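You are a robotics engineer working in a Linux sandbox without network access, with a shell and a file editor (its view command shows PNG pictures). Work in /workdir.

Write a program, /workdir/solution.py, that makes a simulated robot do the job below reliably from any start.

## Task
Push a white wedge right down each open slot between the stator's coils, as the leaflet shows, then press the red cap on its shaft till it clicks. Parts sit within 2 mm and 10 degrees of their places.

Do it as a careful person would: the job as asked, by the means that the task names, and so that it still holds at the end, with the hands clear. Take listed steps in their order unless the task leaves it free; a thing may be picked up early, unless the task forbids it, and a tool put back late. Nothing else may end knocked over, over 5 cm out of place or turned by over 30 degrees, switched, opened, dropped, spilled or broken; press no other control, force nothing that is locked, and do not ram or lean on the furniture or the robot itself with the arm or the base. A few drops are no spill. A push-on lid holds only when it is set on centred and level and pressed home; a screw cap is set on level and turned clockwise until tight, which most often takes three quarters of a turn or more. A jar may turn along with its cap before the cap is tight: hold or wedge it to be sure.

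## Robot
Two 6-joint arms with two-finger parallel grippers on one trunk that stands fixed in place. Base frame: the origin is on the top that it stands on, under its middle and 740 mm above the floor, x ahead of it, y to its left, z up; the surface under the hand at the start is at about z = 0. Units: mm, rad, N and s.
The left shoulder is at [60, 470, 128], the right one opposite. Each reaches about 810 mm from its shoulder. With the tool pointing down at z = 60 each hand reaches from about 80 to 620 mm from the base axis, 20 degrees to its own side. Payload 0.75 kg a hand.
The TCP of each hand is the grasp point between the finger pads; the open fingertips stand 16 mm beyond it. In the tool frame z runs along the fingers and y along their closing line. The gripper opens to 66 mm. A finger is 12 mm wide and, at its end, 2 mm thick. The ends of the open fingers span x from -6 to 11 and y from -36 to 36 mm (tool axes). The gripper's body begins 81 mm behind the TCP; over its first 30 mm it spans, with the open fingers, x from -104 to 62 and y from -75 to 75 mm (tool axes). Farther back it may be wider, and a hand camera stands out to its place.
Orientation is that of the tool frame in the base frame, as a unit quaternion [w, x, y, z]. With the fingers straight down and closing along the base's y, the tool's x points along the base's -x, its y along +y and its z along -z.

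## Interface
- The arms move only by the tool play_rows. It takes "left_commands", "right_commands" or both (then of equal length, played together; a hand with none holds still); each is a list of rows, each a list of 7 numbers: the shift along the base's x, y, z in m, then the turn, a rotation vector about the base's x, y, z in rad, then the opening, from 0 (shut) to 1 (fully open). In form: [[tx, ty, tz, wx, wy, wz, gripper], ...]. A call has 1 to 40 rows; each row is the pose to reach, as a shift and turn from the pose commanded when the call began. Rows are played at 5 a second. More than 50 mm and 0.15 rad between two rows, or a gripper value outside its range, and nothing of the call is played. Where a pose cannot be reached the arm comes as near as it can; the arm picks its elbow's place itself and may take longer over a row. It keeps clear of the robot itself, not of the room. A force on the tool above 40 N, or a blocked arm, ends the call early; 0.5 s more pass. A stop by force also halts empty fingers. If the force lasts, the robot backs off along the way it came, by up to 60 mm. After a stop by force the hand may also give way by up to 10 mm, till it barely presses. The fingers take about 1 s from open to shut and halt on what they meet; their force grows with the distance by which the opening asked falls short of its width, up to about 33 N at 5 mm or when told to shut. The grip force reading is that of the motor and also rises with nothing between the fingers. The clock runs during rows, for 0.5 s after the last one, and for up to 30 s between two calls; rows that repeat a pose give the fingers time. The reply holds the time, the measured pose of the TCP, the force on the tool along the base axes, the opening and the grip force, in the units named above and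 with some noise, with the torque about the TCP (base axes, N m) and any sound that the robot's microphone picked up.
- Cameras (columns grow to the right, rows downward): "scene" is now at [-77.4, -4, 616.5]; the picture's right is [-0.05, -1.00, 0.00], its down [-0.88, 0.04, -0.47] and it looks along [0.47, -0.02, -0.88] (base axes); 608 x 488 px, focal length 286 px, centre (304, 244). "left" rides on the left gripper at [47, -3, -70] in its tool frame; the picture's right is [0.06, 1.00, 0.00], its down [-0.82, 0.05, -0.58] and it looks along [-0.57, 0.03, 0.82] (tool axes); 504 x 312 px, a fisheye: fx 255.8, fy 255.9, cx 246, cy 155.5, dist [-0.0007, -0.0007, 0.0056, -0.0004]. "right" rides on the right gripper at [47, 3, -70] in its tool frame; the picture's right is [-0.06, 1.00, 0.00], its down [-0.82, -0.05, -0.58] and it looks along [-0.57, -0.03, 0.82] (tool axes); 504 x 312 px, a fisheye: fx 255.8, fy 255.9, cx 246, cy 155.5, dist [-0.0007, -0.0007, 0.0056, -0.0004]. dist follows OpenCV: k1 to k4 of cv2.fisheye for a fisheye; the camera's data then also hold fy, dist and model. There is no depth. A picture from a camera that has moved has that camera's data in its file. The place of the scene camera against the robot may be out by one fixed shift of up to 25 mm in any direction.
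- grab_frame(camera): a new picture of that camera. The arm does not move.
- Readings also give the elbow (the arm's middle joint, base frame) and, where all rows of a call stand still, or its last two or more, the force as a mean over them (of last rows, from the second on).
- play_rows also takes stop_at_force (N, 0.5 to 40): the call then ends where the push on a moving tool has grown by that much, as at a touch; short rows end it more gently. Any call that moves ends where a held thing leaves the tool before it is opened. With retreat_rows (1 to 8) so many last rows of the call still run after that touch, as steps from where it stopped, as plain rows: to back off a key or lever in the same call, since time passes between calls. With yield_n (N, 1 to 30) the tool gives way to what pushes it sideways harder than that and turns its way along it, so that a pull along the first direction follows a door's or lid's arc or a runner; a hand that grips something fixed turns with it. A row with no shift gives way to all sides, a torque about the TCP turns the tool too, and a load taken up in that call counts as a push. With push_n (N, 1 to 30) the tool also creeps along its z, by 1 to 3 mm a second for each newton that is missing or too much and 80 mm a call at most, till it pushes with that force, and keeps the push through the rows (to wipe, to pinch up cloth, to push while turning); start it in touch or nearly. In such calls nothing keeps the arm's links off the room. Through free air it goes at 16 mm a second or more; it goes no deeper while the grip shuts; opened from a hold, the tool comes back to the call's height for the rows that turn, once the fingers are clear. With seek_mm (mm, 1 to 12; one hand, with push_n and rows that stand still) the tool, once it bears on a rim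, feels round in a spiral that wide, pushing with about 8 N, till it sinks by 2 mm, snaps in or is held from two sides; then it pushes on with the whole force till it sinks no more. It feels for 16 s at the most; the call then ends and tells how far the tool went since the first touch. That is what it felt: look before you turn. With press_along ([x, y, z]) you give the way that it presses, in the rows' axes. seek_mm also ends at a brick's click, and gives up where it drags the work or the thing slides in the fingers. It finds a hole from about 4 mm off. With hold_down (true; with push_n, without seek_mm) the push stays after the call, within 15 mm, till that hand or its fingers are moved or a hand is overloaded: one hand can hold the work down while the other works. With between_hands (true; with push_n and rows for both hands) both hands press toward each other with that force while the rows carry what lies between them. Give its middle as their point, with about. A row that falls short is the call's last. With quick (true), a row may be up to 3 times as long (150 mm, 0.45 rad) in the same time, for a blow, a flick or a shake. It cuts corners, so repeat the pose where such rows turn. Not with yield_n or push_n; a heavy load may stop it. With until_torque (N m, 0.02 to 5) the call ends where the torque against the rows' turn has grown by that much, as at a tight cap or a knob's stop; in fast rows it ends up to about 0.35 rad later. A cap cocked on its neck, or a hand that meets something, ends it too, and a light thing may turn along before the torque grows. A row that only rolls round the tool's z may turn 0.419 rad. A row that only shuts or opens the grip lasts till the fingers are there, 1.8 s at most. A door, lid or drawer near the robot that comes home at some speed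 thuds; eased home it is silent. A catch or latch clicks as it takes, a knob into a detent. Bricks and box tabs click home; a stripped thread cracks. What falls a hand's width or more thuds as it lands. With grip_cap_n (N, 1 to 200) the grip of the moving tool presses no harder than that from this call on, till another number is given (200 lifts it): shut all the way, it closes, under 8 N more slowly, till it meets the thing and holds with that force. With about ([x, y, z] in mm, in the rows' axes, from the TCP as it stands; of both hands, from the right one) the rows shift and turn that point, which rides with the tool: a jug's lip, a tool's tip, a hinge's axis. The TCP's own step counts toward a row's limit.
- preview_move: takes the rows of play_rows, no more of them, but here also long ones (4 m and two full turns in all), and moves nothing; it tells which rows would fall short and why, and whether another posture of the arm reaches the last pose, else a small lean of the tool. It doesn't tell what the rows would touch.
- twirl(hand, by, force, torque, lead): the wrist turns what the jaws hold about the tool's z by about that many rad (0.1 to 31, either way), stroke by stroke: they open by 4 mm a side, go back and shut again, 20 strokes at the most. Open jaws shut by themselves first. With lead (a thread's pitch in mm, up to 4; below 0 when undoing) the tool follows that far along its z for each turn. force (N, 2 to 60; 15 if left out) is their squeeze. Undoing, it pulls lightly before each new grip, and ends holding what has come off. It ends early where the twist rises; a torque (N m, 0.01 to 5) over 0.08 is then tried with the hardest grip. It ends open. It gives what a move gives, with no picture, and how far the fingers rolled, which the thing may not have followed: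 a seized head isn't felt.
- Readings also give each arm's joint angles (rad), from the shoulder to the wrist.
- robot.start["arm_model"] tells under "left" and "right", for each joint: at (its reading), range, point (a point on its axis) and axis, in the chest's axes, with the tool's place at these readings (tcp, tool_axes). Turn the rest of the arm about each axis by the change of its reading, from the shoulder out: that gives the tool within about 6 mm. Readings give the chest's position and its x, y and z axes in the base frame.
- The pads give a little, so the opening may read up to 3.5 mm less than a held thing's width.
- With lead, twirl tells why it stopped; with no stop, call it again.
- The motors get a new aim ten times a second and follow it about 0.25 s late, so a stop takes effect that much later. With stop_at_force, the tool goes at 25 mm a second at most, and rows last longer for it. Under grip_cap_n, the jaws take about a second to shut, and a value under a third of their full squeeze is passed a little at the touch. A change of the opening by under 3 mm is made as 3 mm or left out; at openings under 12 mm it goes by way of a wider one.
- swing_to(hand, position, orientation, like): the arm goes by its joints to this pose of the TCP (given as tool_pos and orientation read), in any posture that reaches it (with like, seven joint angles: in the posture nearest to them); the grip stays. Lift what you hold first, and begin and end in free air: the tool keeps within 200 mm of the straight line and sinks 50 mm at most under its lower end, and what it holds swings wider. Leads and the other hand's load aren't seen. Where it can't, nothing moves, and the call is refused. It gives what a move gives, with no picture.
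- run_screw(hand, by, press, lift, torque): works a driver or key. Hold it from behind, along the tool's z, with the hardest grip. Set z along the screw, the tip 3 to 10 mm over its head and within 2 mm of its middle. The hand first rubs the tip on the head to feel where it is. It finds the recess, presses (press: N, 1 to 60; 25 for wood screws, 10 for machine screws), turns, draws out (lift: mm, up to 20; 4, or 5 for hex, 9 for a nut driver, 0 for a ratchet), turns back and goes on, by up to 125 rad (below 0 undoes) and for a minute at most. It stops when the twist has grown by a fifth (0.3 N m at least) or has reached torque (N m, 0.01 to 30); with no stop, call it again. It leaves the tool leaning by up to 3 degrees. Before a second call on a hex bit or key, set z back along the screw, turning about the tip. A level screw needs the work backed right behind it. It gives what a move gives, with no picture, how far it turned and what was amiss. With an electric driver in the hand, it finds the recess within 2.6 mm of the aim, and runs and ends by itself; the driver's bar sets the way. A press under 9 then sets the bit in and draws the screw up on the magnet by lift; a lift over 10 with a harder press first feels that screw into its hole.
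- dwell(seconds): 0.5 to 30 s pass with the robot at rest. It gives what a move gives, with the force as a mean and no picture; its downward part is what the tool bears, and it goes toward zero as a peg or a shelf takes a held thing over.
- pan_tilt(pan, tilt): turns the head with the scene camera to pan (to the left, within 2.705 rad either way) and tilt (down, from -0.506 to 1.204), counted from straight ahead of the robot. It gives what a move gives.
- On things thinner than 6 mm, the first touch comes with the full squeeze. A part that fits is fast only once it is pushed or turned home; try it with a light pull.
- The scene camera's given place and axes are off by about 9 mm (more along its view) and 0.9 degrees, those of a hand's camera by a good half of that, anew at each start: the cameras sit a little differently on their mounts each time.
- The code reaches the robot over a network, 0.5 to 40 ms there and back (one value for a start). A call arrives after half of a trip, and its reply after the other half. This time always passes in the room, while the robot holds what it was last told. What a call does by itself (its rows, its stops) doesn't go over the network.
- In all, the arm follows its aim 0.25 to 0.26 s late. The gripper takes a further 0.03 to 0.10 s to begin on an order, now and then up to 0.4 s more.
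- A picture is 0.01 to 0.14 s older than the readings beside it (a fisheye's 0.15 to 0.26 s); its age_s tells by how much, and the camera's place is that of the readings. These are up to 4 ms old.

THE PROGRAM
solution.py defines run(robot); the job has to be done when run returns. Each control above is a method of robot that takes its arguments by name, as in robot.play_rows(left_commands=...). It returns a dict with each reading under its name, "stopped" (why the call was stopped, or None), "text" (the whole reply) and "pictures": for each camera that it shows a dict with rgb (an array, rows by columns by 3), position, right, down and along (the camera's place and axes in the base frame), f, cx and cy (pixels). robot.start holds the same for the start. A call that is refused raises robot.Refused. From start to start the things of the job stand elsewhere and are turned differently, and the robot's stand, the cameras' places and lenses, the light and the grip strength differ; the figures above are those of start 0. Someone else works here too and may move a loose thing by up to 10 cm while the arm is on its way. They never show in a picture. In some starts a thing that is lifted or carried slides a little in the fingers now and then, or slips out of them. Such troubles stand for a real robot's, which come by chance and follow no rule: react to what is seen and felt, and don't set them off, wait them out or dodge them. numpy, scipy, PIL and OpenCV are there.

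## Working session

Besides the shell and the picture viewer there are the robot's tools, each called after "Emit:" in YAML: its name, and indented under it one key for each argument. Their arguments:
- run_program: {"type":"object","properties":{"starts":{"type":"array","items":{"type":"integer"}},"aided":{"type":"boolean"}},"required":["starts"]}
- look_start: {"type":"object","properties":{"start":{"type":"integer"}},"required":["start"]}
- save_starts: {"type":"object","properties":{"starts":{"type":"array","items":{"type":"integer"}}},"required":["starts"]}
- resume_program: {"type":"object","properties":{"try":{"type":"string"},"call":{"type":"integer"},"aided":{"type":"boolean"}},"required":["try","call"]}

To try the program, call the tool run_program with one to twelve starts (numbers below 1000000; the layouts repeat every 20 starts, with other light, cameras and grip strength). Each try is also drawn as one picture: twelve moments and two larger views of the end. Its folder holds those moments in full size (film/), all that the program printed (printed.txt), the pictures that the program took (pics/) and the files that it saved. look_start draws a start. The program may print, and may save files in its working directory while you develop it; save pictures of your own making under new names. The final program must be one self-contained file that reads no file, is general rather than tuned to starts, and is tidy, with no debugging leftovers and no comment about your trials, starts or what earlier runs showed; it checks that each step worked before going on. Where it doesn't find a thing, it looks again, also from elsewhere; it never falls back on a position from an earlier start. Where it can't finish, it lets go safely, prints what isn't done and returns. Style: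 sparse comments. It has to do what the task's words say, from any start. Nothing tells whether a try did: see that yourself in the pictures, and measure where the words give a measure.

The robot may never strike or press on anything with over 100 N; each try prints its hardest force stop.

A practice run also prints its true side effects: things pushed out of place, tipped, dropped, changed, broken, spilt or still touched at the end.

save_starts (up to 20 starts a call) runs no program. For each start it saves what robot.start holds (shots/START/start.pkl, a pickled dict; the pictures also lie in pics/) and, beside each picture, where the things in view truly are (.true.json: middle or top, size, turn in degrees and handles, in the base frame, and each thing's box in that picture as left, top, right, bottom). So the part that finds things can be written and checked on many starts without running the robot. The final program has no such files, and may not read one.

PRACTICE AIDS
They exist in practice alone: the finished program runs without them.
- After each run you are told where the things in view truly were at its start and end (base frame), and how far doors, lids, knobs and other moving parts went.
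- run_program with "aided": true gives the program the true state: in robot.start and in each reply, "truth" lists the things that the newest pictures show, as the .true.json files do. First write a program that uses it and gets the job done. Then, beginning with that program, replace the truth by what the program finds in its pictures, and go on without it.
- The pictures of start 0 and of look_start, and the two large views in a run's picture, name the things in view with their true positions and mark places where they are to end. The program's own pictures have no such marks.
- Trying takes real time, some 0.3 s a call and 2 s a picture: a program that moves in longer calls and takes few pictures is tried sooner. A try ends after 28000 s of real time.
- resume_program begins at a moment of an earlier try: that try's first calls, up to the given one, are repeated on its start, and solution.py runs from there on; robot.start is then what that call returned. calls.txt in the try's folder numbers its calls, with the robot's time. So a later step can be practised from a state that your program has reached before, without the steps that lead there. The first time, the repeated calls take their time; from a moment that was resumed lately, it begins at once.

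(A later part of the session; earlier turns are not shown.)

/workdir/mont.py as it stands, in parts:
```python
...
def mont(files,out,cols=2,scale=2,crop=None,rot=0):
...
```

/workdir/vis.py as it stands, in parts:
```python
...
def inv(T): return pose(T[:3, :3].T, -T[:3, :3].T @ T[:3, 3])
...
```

View /workdir/pics/a.png

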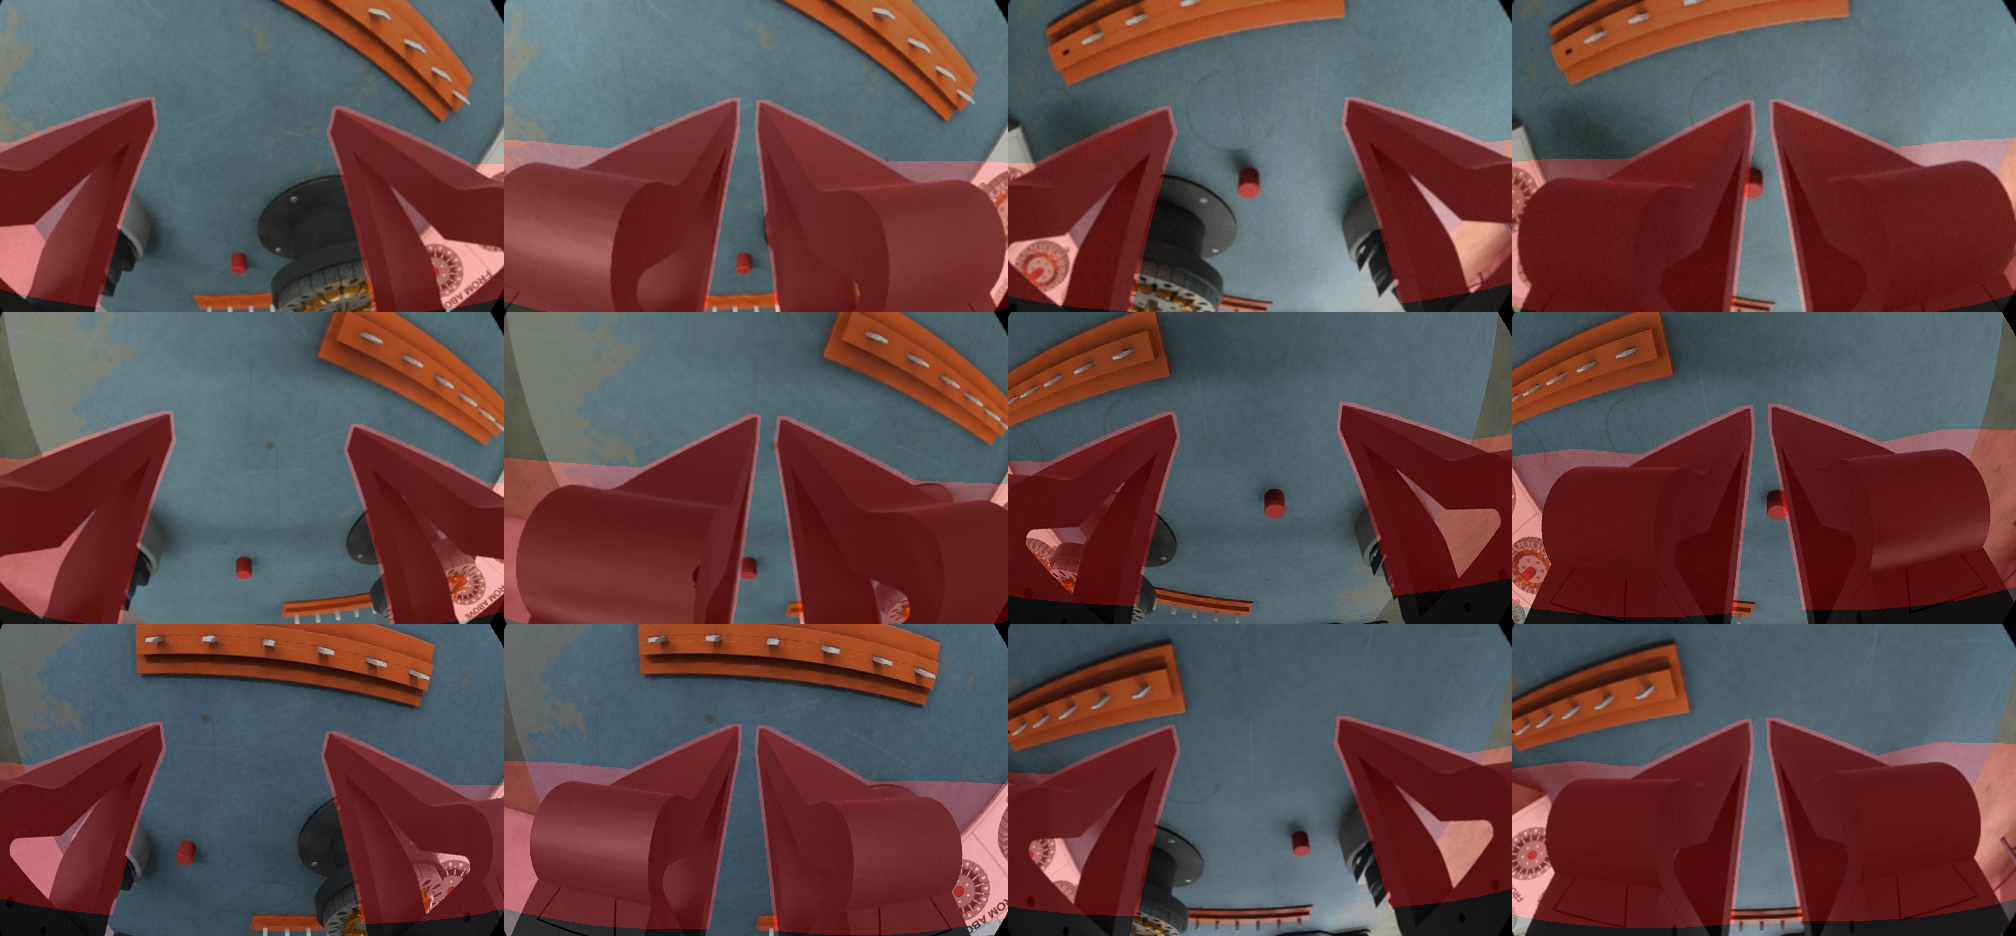

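```bash
cd /workdir && ls -la && cat build.py vis.py kin.py arm.py fing.py mont.py
```

```text
total 120
drwxr-xr-x  6 agent agent  4096 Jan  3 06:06 .
drwxr-xr-x 22 root  root   4096 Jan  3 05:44 ..
-rw-r--r--  1 agent agent  1016 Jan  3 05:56 a1.py
-rw-r--r--  1 agent agent   683 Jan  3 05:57 a2.py
-rw-r--r--  1 agent agent  1336 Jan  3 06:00 a3.py
-rw-r--r--  1 agent agent  1615 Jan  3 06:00 a4.py
-rw-r--r--  1 agent agent   948 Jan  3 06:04 a5.py
-rw-r--r--  1 agent agent  2750 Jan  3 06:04 a6.py
-rw-r--r--  1 agent agent  1086 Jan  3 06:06 a7.py
-rw-r--r--  1 agent agent  1517 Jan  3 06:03 arm.py
-rw-r--r--  1 agent agent   174 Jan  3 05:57 build.py
-rw-r--r--  1 agent agent  1675 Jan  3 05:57 e3.py
-rw-r--r--  1 agent agent  1123 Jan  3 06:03 e4.py
-rw-r--r--  1 agent agent  2909 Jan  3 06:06 fing.py
-rw-r--r--  1 agent agent  1056 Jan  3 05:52 geo.py
-rw-r--r--  1 agent agent  1373 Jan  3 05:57 kin.py
-rw-r--r--  1 agent agent  2292 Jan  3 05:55 m1.py
-rw-r--r--  1 agent agent   670 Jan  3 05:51 mont.py
drwxr-xr-x  2 agent agent  4096 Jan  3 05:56 pics
drwxr-xr-x 13 agent agent  4096 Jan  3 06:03 runs
drwxr-xr-x 22 agent agent  4096 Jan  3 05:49 shots
-rw-r--r--  1 agent agent 12607 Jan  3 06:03 solution.py
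drwxr-xr-x  3 agent agent  4096 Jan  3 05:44 start0
-rw-r--r--  1 agent agent   611 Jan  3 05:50 summ.py
-rw-r--r--  1 agent agent  8644 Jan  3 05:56 vis.py
import sys,re
out=''
for f in sys.argv[1:]:
    out+=re.sub(r'(?m)^from (vis|kin|arm|hold|fing|wedge) import \*\n','',open(f).read())+'\n'
open('solution.py','w').write(out)
import numpy as np, cv2, pickle
from scipy.spatial.transform import Rotation as Rot
from scipy import ndimage as ndi
from scipy.optimize import least_squares

def rot(w): return Rot.from_rotvec(w).as_matrix()
def rotvec(R): return Rot.from_matrix(R).as_rotvec()
def rz(a): return rot([0, 0, a])
def pose(R=np.eye(3), t=(0, 0, 0)):
    T = np.eye(4); T[:3, :3] = R; T[:3, 3] = t; return T
def inv(T): return pose(T[:3, :3].T, -T[:3, :3].T @ T[:3, 3])
def apply(T, X): return np.asarray(X, float) @ T[:3, :3].T + T[:3, 3]
def polar(r, a, z=0.0):
    r, a, z = np.broadcast_arrays(r, a, z)
    return np.stack([r * np.cos(a), r * np.sin(a), z], -1).astype(float)
def unit(v): return v / (np.linalg.norm(v, axis=-1, keepdims=True) + 1e-12)
def toolpose(r, side):
    w, x, y, z = r[side + '_orientation']
    return pose(Rot.from_quat([x, y, z, w]).as_matrix(), r[side + '_tool_pos'])

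class View:
    def __init__(s, pic):
        s.pic = pic
        s.rgb = pic['rgb'].astype(np.float32)
        s.grey = s.rgb.mean(2)
        s.h, s.w = s.grey.shape
        axes = np.array([pic['right'], pic['down'], pic['along']], float).T
        s.told = pose(Rot.from_matrix(axes).as_matrix(), pic['position'])
        s.f = np.array([pic['f'], pic.get('fy', pic['f'])]); s.c = np.array([pic['cx'], pic['cy']]) - 0.5
        s.k = pic['dist'] if pic.get('model') == 'fisheye' else None
    def bend(s, th):
        t2, k = th * th, s.k
        return th * (1 + t2 * (k[0] + t2 * (k[1] + t2 * (k[2] + t2 * k[3]))))
    def project(s, T, X):
        c = apply(T, X)
        if s.k is None: return s.c + s.f * c[..., :2] / np.maximum(c[..., 2:], 1)
        r = np.hypot(c[..., 0], c[..., 1]) + 1e-9
        return s.c + s.f * c[..., :2] * (s.bend(np.arctan2(r, c[..., 2])) / r)[..., None]
    def ray(s, uv):
        m = (np.asarray(uv, float) - s.c) / s.f
        if s.k is None: return unit(np.concatenate([m, np.ones_like(m[..., :1])], -1))
        d = np.linalg.norm(m, axis=-1, keepdims=True) + 1e-9
        th = d.copy()
        for _ in range(6): th += d - s.bend(th)
        return np.concatenate([m / d * np.sin(th), np.cos(th)], -1)
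    def inside(s, uv, m=2):
        return (uv[..., 0] > m) & (uv[..., 0] < s.w - 1 - m) & (uv[..., 1] > m) & (uv[..., 1] < s.h - 1 - m)

def sample(img, uv, mode=cv2.INTER_LINEAR):
    m = uv.astype(np.float32)
    flat = m.reshape(-1, m.shape[-2], 2)
    return cv2.remap(img, flat, None, mode, borderMode=cv2.BORDER_REPLICATE).reshape(m.shape[:-1] + img.shape[2:])

PITCH = np.pi / 8
HOLE = np.array([(52.2, -1.2), (54, -2.7), (60.4, -4.0), (61.4, 0), (60.4, 4.0), (54, 2.7), (52.2, 1.2)])
def stator_model():
    P, N, K, G = [], [], [], []
    for k in range(16):
        R = rz((k + .5) * PITCH)
        for a, b, ts in zip(HOLE, np.roll(HOLE, -1, 0), ([.5], [.15, .38, .6, .82], [.45], [.55], [.18, .4, .62, .85], [.5], [.5])):
            n = unit(np.array([b[1] - a[1], a[0] - b[0], 0]))
            for t in ts: P.append(R @ [*(a + t * (b - a)), 0]); N.append(R @ n); K.append(0); G.append(k)
        R = rz(k * PITCH)
        for r in (56, 58, 60, 62): P.append(R @ [r, 0, 0]); N.append(R[:, 1]); K.append(1); G.append(22 + k)
    for k in range(6):
        for a in np.arange(12) * np.pi / 6:
            P.append(polar(21.8, (k + .5) * np.pi / 3) + polar(3.2, a)); N.append(polar(1, a)); K.append(0); G.append(16 + k)
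    return np.array(P), np.array(N), np.array(K), np.array(G)
SP, SN, SK, SG = stator_model()
SPOTS = np.concatenate([polar(56.8, (np.arange(16) + .5) * PITCH), polar(21.8, (np.arange(6) + .5) * np.pi / 3)])

def unhidden(T, P):
    eye = inv(T)[:3, 3]
    ok = np.ones(len(P), bool)
    for z in (2, 4, 6, 10, 14, 18, 22, 26, 29):
        q = P + (eye - P) * (z / eye[2])
        r = np.hypot(q[:, 0], q[:, 1])
        ok &= r > 9
        if z < 7: ok &= (r < 34) | (r > 49)
    return ok

def twist(T, x): return T @ pose(rot(x[:3]), x[3:6])

def jac(v, T, P):
    uv = v.project(T, P)
    st = np.array([1e-4] * 3 + [1e-2] * 3)
    return uv, np.stack([(v.project(twist(T, np.eye(6)[i] * st[i]), P) - uv) / st[i] for i in range(6)], -1)

def offset(T0, T):
    D = inv(T0) @ T
    return np.r_[rotvec(D[:3, :3]), D[:3, 3]]

def solve(J, e, w, scale, x0, sig):
    x = np.zeros(J.shape[1])
    for it in range(6):
        r = e - J @ x
        ww = w / (1 + (r / (scale * (2 if it < 2 else 1))) ** 2) ** 2 / (scale * .5) ** 2
        H = (J.T * ww) @ J + np.diag(1 / sig ** 2)
        x = np.linalg.solve(H, (J.T * ww) @ e - x0 / sig ** 2)
    return x, e - J @ x, H

def peak(resp, s, soft):
    i = np.clip(np.argmax(resp * np.exp(-.5 * (s / soft) ** 2), 1), 1, len(s) - 2)
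    n = np.arange(len(i))
    a, b, c = resp[n, i - 1], resp[n, i], resp[n, i + 1]
    d = np.clip(.5 * (a - c) / np.minimum(a - 2 * b + c, -1e-6), -1, 1)
    return s[i] + d * (s[1] - s[0]), np.where((b >= a) & (b >= c), b, 0)

def refine_stator(v, T, free=None, prior=None, sig=(.1, .1, .1, 20, 20, 20), reach=(4, 2.5, 1.5), dbg=None):
    prior = T if prior is None else prior
    for L in reach:
        uv, J = jac(v, T, SP)
        tang = v.project(T, SP + .1 * np.cross([0, 0, 1], SN)) - uv
        n = unit(tang[:, ::-1] * [1, -1])
        n *= np.sign(np.sum(n * (v.project(T, SP + .1 * SN) - uv), 1))[:, None]
        ok = v.inside(uv, 4) & unhidden(T, SP)
        if free is not None: ok &= sample(free, uv[None])[0] > .99
        s = np.arange(-L - 3, L + 3.01, .5)
        prof = sample(v.grey, uv[:, None] + s[:, None] * n[:, None], cv2.INTER_CUBIC)
        edge = ndi.gaussian_filter1d(prof, 1.2, 1, order=1) * 2
        line = ndi.gaussian_filter1d(prof, 1.8, 1, order=2) * 6
        resp = np.where(SK[:, None] == 0, edge, line)[:, 6:-6] / (prof.max(1, keepdims=True) + 25)
        e, strength = peak(resp, s[6:-6], L)
        w = ok * np.clip((strength - .03) / .1, 0, 1)
        A = np.c_[np.einsum('ni,nij->nj', n, J), SK == 0]
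        x, r, H = solve(A, e, w, max(.5, L / 3), np.r_[offset(prior, T), 0], np.r_[sig, .3])
        T = twist(T, x)
    good = (w > .2) & (abs(r) < .6)
    info = dict(n=int(good.sum()), frac=good.sum() / max(ok.sum(), 1), rms=float(np.sqrt(np.mean(r[good] ** 2))) if good.any() else 9, H=H, bias=x[6], r=r, good=good, ok=ok)
    return T, info

def darkness(v, T, free, half=110):
    g = np.arange(-half, half + 1.)
    X = np.stack([*np.meshgrid(g, g), np.zeros((len(g),) * 2)], -1)
    uv = v.project(T, X)
    img = sample(cv2.GaussianBlur(v.rgb, (0, 0), .7), uv)
    grey = img.max(2)
    closed = cv2.morphologyEx(grey, cv2.MORPH_CLOSE, cv2.getStructuringElement(cv2.MORPH_ELLIPSE, (11, 11)))
    seen = v.inside(uv).astype(np.float32)
    if free is not None: seen *= sample(free, uv)
    dark = np.minimum((closed - grey) / (closed + 15), .5) * seen
    copper = np.clip((img[..., 0] - img[..., 2]) / (img[..., 0] + 20) * 2, 0, 1) * seen
    return dark, copper

def find_stator(v, T, free=None, half=110, yaws=np.radians(np.arange(-10, 11, 2.5))):
    dark, copper = darkness(v, T, free, half)
    dark = cv2.GaussianBlur(dark, (0, 0), 1.5) - cv2.GaussianBlur(dark, (0, 0), 6)
    g = np.arange(-75, 76.); rr = np.hypot(*np.meshgrid(g, g))
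    cands = []
    for k in np.arange(.85, 1.2, .03):
        ring = (abs(rr / k - 42) < 6).astype(np.float32) - .4 * ((rr / k < 30) | (abs(rr / k - 58) < 5))
        base = cv2.filter2D(copper, -1, ring.astype(np.float32), borderType=cv2.BORDER_CONSTANT) / (k * k * 1500)
        for a in yaws:
            pad = np.pad(dark, 80); score = base.copy()
            for (x, y, _), w in zip(np.rint(SPOTS @ rz(a).T * k).astype(int), [1] * 16 + [1.5] * 6):
                score += w * pad[80 + y:80 + y + len(dark), 80 + x:80 + x + len(dark)]
            j, i = np.unravel_index(np.argmax(score), score.shape)
            cands.append((score[j, i], k, a, i - half, j - half))
    best = None
    for _, k, a, x, y in sorted(cands, reverse=True)[:5]:
        G = T @ pose(rz(a), [x, y, 0]); G[:3, 3] /= k
        px = v.f[0] / np.linalg.norm(G[:3, 3])
        G, info = refine_stator(v, G, free, reach=(3 * px, 2 * px, 3, 2, 1.5), sig=(.06, .06, .1, 20, 20, 20))
        if best is None or info['n'] > best[1]['n']: best = G, info
        if info['frac'] > .8: break
    return best

def overlay(v, T, info=None, scale=3, P=None):
    im = cv2.resize(v.pic['rgb'], None, fx=scale, fy=scale, interpolation=cv2.INTER_CUBIC)
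    P = SP if P is None else P
    for i, q in enumerate((v.project(T, P) + .5) * scale - .5):
        c = (0, 255, 0) if info is None or info['good'][i] else (255, 0, 0) if info['ok'][i] else (0, 0, 255)
        cv2.circle(im, (int(round(q[0])), int(round(q[1]))), 1, c, -1)
    return im
from vis import *
class Kin:
    def __init__(s, start, side):
        m = start['arm_model'][side]
        s.idx = [i for i, a in enumerate(m['axis']) if np.linalg.norm(a) > .5]
        chest = np.array(start['chest position'])
        s.at = np.array(m['at'])[s.idx]; s.range = np.array(m['range'])[s.idx]
        s.axis = unit(np.array(m['axis'])[s.idx]); s.point = np.array(m['point'])[s.idx] + chest
        s.tool = pose(Rot.from_matrix(np.array(m['tool_axes']).T).as_matrix(), np.array(m['tcp']) + chest)
    def fk(s, q, want=False):
        T = np.eye(4); A = []; P = []
        for a, p, R in zip(s.axis, s.point, Rot.from_rotvec(s.axis * (q - s.at)[:, None]).as_matrix()):
            A.append(T[:3, :3] @ a); P.append(apply(T, p))
            T = T @ pose(R, p - R @ p)
        T = T @ s.tool
        if not want: return T
        return T, np.r_[np.cross(A, T[:3, 3] - np.array(P)).T, np.array(A).T]
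    def ik(s, G, q):
        q = np.array(q, float)
        for _ in range(60):
            T, J = s.fk(q, True)
            e = np.r_[G[:3, 3] - T[:3, 3], rotvec(G[:3, :3] @ T[:3, :3].T)]
            W = np.array([1, 1, 1, 200, 200, 200.])
            if np.abs(e * W).max() < 1e-3: break
            J = J * W[:, None]
            d = np.linalg.solve(J.T @ J + 4 * np.eye(6), J.T @ (e * W))
            q += d * min(1, .4 / np.abs(d).max())
        return q
from vis import *
from kin import *
DOWN = np.diag([-1.0, 1.0, -1.0])
LOG=[]
class Arm:
    def __init__(s, robot, side):
        s.robot, s.side = robot, side
        s.K=Kin(robot.start,side); s.take(robot.start); s.g=1.0
    def take(s,r):
        s.r=r; s.T=toolpose(r,s.side); s.qr=np.array(r[s.side+'_joint angles'])[s.K.idx]; s.gap=r[s.side+'_finger_gap']
    def swing(s,G):
        x,y,z,w=Rot.from_matrix(G[:3,:3]).as_quat()
        s.take(s.robot.swing_to(hand=s.side,position=[float(a) for a in G[:3,3]],orientation=[float(a) for a in (w,x,y,z)]))
        s.qc=s.K.ik(G,s.qr)
    def play(s,qs,tag=None,**kw):
        C=s.K.fk(s.qc); rows=[]
        for q in qs:
            G=s.K.fk(q); rows.append([float(a) for a in (*(G[:3,3]-C[:3,3])/1000,*rotvec(G[:3,:3]@C[:3,:3].T),s.g)])
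        s.take(s.robot.play_rows(**{s.side+'_commands':rows},**kw)); s.qc=np.array(qs[-1])
        LOG.append(dict(tag=tag,side=s.side,qs=np.array(qs),r=s.r))
        if 'reach' in s.r['text'] or s.r['stopped']: print(s.r['text'])
    def move(s,G,hold=1):
        C=s.K.fk(s.qc); d=G[:3,3]-C[:3,3]; w=rotvec(G[:3,:3]@C[:3,:3].T)
        n=int(max(1, np.ceil(np.linalg.norm(d)/30), np.ceil(np.linalg.norm(w)/0.13)))
        qs=[s.qc]
        for k in range(1,n+1): qs.append(s.K.ik(pose(rot(w*k/n)@C[:3,:3],C[:3,3]+d*k/n),qs[-1]))
        s.play(qs[1:]+qs[-1:]*hold)
    def pic(s,tag):
        p=s.robot.grab_frame(camera=s.side)['pictures'][s.side]
        LOG.append(dict(tag=tag,side=s.side,pic=p,r=s.r)); return View(p)
from vis import *
TIP_Z = 16.0
TIP_NEAR, TIP_FAR = 11.22, 1.35
def finger_edges(gap):
    a, b = np.array([TIP_NEAR, -.05, TIP_Z]), np.array([TIP_FAR, -.05, TIP_Z])
    c = a + [0, 1.88, 0]
    edges = [(b, b + [-14.69, 4.1, -40], np.linspace(.05, 1, 16)), (c + [5.99, 13.25, -30], c, np.linspace(0, .95, 16))]
    if gap > 25: edges.append((a, b, np.linspace(.15, .85, 8)))
    P, D = [], []
    for sg in (1, -1):
        for a, b, t in edges:
            P.append((a + t[:, None] * (b - a) + [0, gap / 2, 0]) * [1, sg, 1])
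            D.append(np.tile(unit(b - a) * [sg, 1, sg], (len(t), 1)))
    return np.concatenate(P), np.concatenate(D)
def normals(v, T, P, D):
    uv = v.project(T, P)
    return uv, unit((v.project(T, P + .1 * D) - uv)[..., ::-1] * [-1, 1])
def find_edges(img, uv, n, L, floor=25):
    s = np.arange(-L - 3, L + 3.01, .5)
    prof = sample(img, uv[:, None] + s[:, None] * n[:, None], cv2.INTER_CUBIC)
    slope = ndi.gaussian_filter1d(prof, 1.2, 1, order=1)[:, 6:-6] * 2
    return peak(slope / (prof.max(1, keepdims=True) + floor), s[6:-6], L)
def calibrate_mount(views, told):
    v, gap = views[0]
    P, D = finger_edges(gap)
    img = np.log(cv2.GaussianBlur(v.grey, (0, 0), 1.5) + 10)
    T0 = inv(told); best = (-9, None)
    for z in np.arange(-14, 15, 2.):
        shifts = np.stack([*np.meshgrid(*[np.arange(-14, 15.)] * 2), np.full((29, 29), z)], -1).reshape(-1, 1, 3)
        uv, n = normals(v, T0, P + shifts, D)
        score = np.minimum(sample(img, uv + 2 * n) - sample(img, uv - 2 * n), .5).mean(1)
        best = max(best, (score.max(), tuple(shifts[np.argmax(score), 0])))
    T = T0 @ pose(t=best[1])
    for L in (5, 3, 2, 2):
        A, E, W = [], [], []
        for v, gap in views:
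            P, D = finger_edges(gap)
            uv, n = normals(v, T, P, D)
            e, k = find_edges(v.grey, uv, n, L)
            A.append(np.c_[np.einsum('ni,nij->nj', n, jac(v, T, P)[1]), np.ones(len(P))]); E.append(e); W.append(np.clip((k - .03) / .08, 0, 1) * v.inside(uv, 5))
        w = np.concatenate(W)
        x, r, _ = solve(np.concatenate(A), np.concatenate(E), w, max(.4, L / 4), np.r_[offset(T0, T), 0], np.array([.006] * 3 + [5] * 3 + [.15]))
        T = twist(T, x)
    return inv(T), np.mean((w > .2) & (abs(r) < .5))
def finger_mask(v, mount, gap, grow=3):
    free = np.ones((v.h, v.w), np.uint8)
    rim = np.array([(TIP_FAR - 22, 6.1, -44), (TIP_FAR, 0, 16), (TIP_NEAR, 0, 16), (TIP_NEAR, 1.9, 16), (TIP_NEAR + 9, 21.8, -29), (TIP_NEAR + 21, 24, -45), (TIP_NEAR + 21, 70, -45), (TIP_FAR - 22, 120, -60)])
    rim = np.concatenate([np.linspace(a, b, 8) for a, b in zip(rim, np.roll(rim, -1, 0))])
    for sg in (1, -1):
        cv2.fillPoly(free, [np.rint(v.project(inv(mount), (rim + [0, gap / 2, 0]) * [1, sg, 1])).astype(np.int32)], 0)
    if grow: free = cv2.erode(free, np.ones((2 * grow + 1,) * 2, np.uint8))
    return free.astype(np.float32)
import sys
from PIL import Image, ImageDraw
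def mont(files,out,cols=2,scale=2,crop=None,rot=0):
    ims=[]
    for f in files:
        m=Image.open(f).convert('RGB') if isinstance(f,str) else Image.fromarray(f)
        if crop: m=m.crop(crop)
        if rot: m=m.rotate(rot)
        m=m.resize((int(m.width*scale),int(m.height*scale)),Image.BICUBIC)
        if isinstance(f,str): ImageDraw.Draw(m).text((3,3),f.split('/')[-1],fill=(255,255,0))
        ims.append(m)
    w=max(m.width for m in ims);h=max(m.height for m in ims)
    W=Image.new('RGB',(w*cols,h*((len(ims)+cols-1)//cols)))
    for i,m in enumerate(ims): W.paste(m,(w*(i%cols),h*(i//cols)))
    W.save(out)
```

View /workdir/start0/pics/000_scene.png

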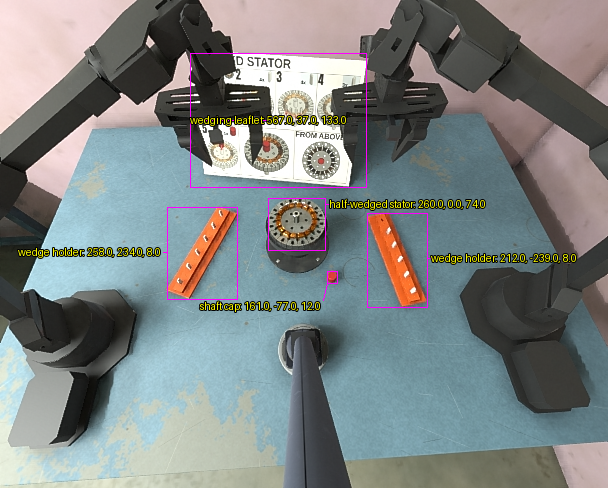

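```bash
cd /workdir && cat e4.py && ls runs runs/006_start0 runs/003_start0/pics && python3 -c "
import pickle
from mont import mont
st,L=pickle.load(open('runs/006_start0/log.pkl','rb'))
ims=[l['pic']['rgb'] for l in L if 'pic' in l and l['tag']!='g']
print(len(ims))
for l in L:
    if 'pic' in l and l['tag']!='g': print(l['side'], l['r'][l['side']+'_tool_pos'])
mont(ims[:6],'/tmp/m.png',2,1.7)
"
```

```text
def run(robot):
    A={k:Arm(robot,k) for k in ('left','right')}
    for side,sg in (('left',1),('right',-1)):
        a=A[side]
        a.swing(pose(DOWN,[230,sg*250,250]))
        a.move(pose(rz(-sg*1.57)@DOWN,[150,sg*200,130]))
        for g in (1,.7,.4,.2,.11,0,1):
            a.g=g; a.play([a.qc]*6); a.pic('g')
        h=[t for t in robot.start['truth'] if t['name']=='wedge holder' and t['centre'][1]*sg>0][0]
        yaw=np.radians(h['yaw']); yaw=(yaw+sg*np.pi/2+np.pi/2)%np.pi-np.pi/2-sg*np.pi/2
        c=np.array(h['centre'])*[1,1,0]
        for dy,z,dyaw in ((0,150,0),(0,100,0),(-60,70,0),(20,70,0),(100,70,0),(20,70,.8),(20,70,1.57),(20,120,1.57)):
            a.move(pose(rz(yaw+sg*dyaw)@DOWN,c+rz(yaw)@[0,dy,z])); a.pic(('h',h))
        a.move(pose(DOWN,[230,sg*250,250]))
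    L,R=A['left'],A['right']
    L.g=.3; L.move(pose(DOWN,[260,60,230]))
    R.move(pose(rot([.8,0,0])@rz(1.57)@DOWN,[260,-120,220])); R.pic('o')
    R.move(pose(rot([.95,0,0])@rz(1.57)@DOWN,[260,-40,220])); R.pic('o')
    L.move(pose(rz(-1.57)@DOWN,[260,60,230])); R.pic('o')
    pickle.dump((robot.start,LOG),open('log.pkl','wb'))
runs:
002_start1
003_start0
004_start0
004_start1
004_start5
005_start3
005_start4
005_start6
006_start0
006_start3
006_start8

runs/003_start0/pics:
000_left.json
000_left.png
000_right.json
000_right.png
000_scene.json
000_scene.png
003_left.json
003_left.png
006_left.json
006_left.png
008_left.json
008_left.png
010_left.json
010_left.png
012_left.json
012_left.png
015_left.json
015_left.png
020_left.json
020_left.png
022_left.json
022_left.png
025_left.json
025_left.png
029_left.json
029_left.png
031_left.json
031_left.png
033_left.json
033_left.png
036_left.json
036_left.png
038_left.json
038_left.png
040_left.json
040_left.png
041_scene.json
041_scene.png

runs/006_start0:
calls.txt
film
film.png
log.pkl
pics
printed.txt
solution.py
19
left [255.8, 235.7, 144.9]
left [257.6, 233.7, 99.5]
left [204.9, 257.2, 64.2]
left [273.4, 229.7, 64.1]
left [347.4, 197.3, 60.5]
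left [276.0, 228.4, 60.0]
left [275.1, 228.7, 60.0]
left [274.0, 229.5, 109.4]
right [210.5, -240.6, 139.4]
right [212.4, -240.2, 99.4]
right [267.8, -234.7, 66.8]
right [193.0, -244.4, 63.3]
right [115.6, -256.6, 68.0]
right [190.4, -246.5, 66.3]
right [191.0, -245.5, 66.6]
right [191.2, -244.9, 110.6]
right [259.2, -121.9, 218.7]
right [259.6, -43.5, 211.7]
right [259.6, -43.5, 211.7]
```

View /tmp/m.png

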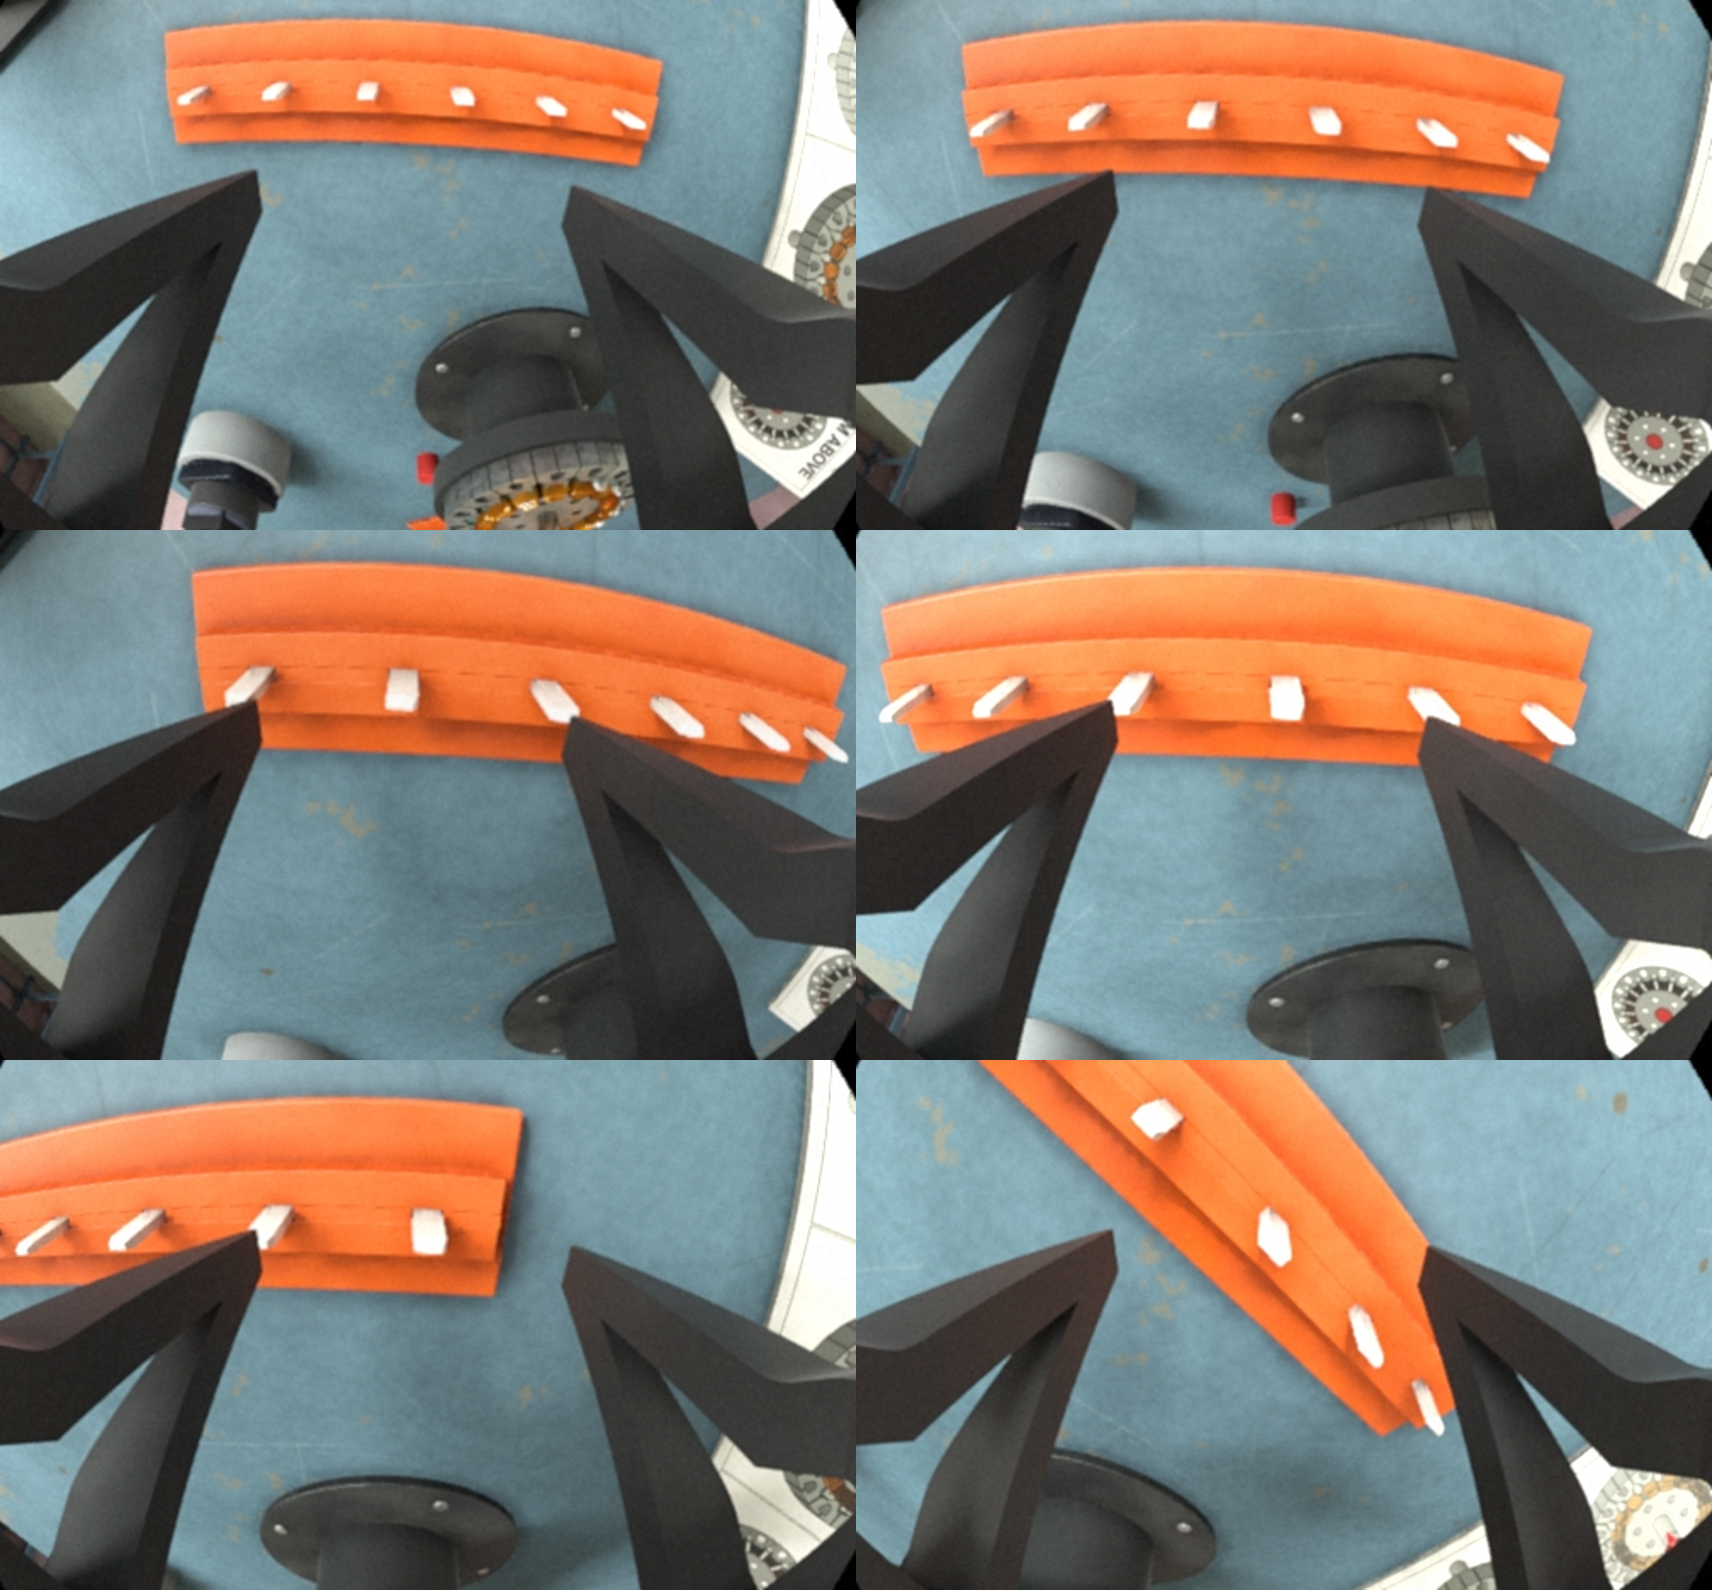

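```bash
cd /workdir && python3 -c "
from mont import mont
import glob
f=sorted(glob.glob('runs/003_start0/pics/0*_left.png'))[1:]
mont(f,'/tmp/m.png',4,0.8)
"
```

```text
(no output)
```

View /tmp/m.png

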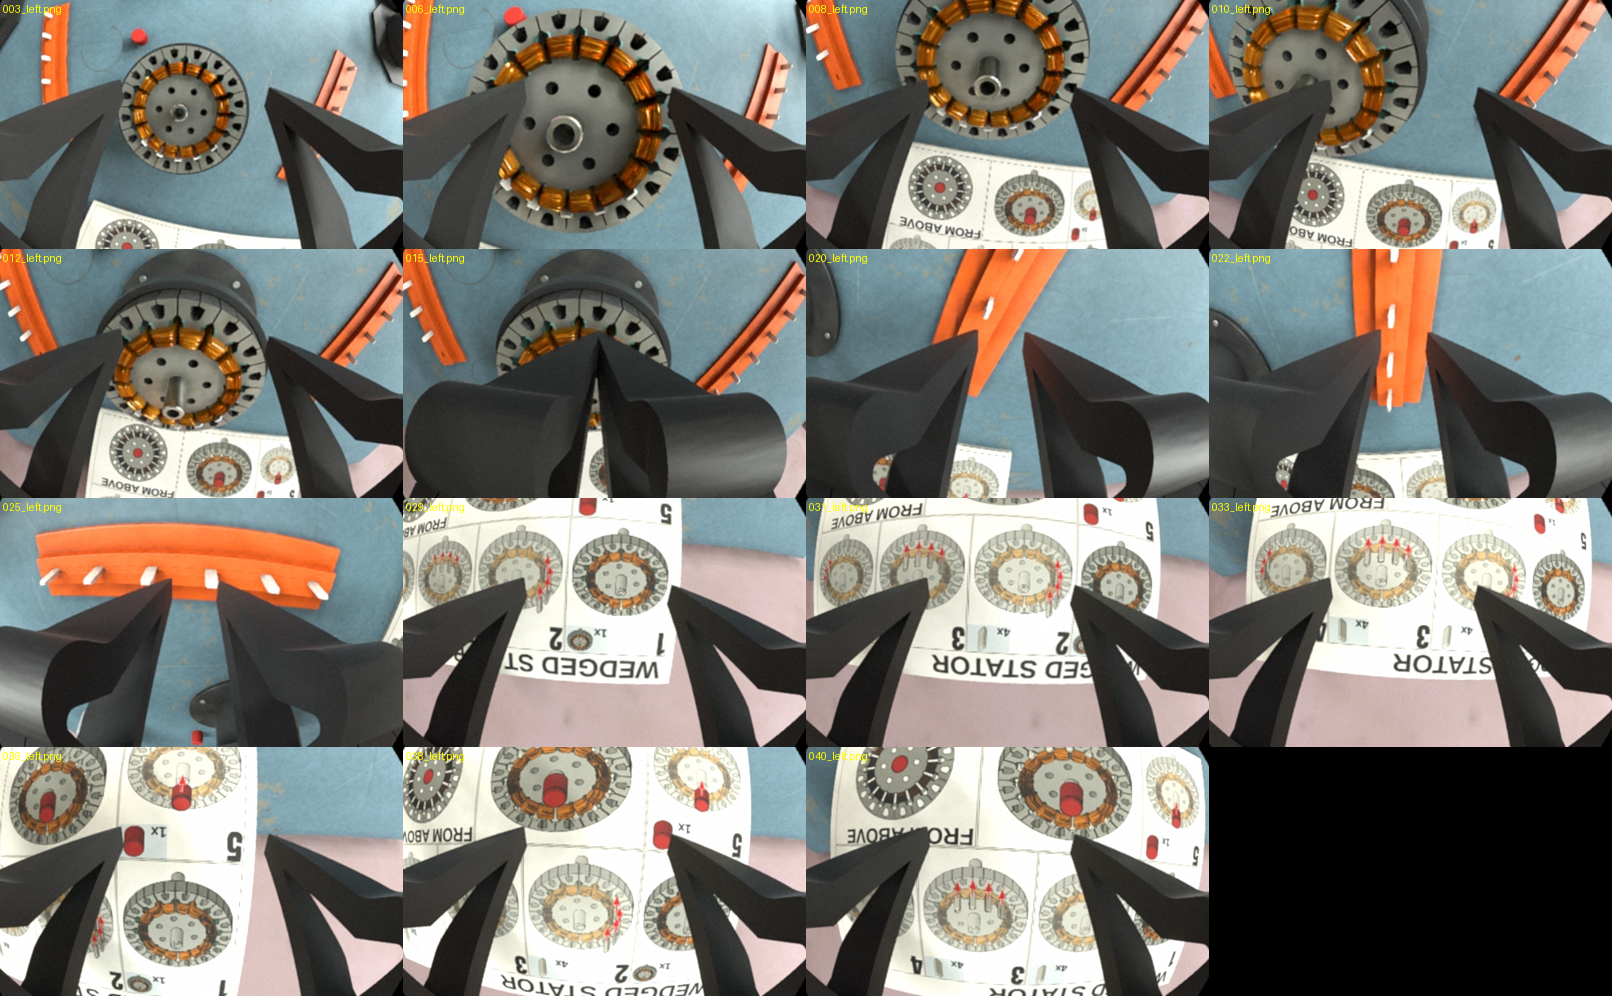

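```bash
cd /workdir && cat > b1.py <<'E'
from vis import *
from mont import mont
L=pickle.load(open('runs/004_start0/log2.pkl','rb'))
print(type(L),len(L))
if isinstance(L,tuple): L=L[1]
L=[l for l in L if 'T' in l]
print(L[0].keys())
for i,l in enumerate(L):
    e=inv(l['T'])[:3,3]
    if i==0 or np.linalg.norm(e-p)>8: print(i,l['tag'],e.round(0)); p=e
E
python3 b1.py
```

```text
<class 'tuple'> 2
dict_keys(['side', 'cp', 'cR', 'g', 'r', 'pic', 'tag', 'T', 'info'])
0 a [-80.  -1. 164.]
1 a [-80.  -5. 111.]
7 s0 [-71.  -4. 115.]
16 s0 [-76.  -6. 108.]
19 s1 [-79.  -4. 100.]
23 s1 [-80.   4. 101.]
29 s1 [-80.   5. 114.]
34 s2 [-79.  -2. 118.]
37 s2 [-80.  -3. 127.]
40 s2 [-80.  -3. 136.]
46 s2 [-80.  -4. 125.]
49 s2 [-80.  -4. 115.]
54 rot [-98.  -6. 101.]
55 rot [-96.  29. 102.]
56 rot [-74.  59. 104.]
57 rot [-44.  81. 104.]
58 rot [ -9.  91. 108.]
59 rot [ 26.  86. 118.]
60 rot [ 59.  66. 118.]
61 rot [ 89.   1. 117.]
62 rot [ 61.  62. 101.]
63 rot [ -4.  90. 105.]
64 rot [-71.  62. 103.]
65 rot [-102.   -4.  114.]
66 rot [-75. -69. 115.]
67 rot [ -9. -98. 114.]
```

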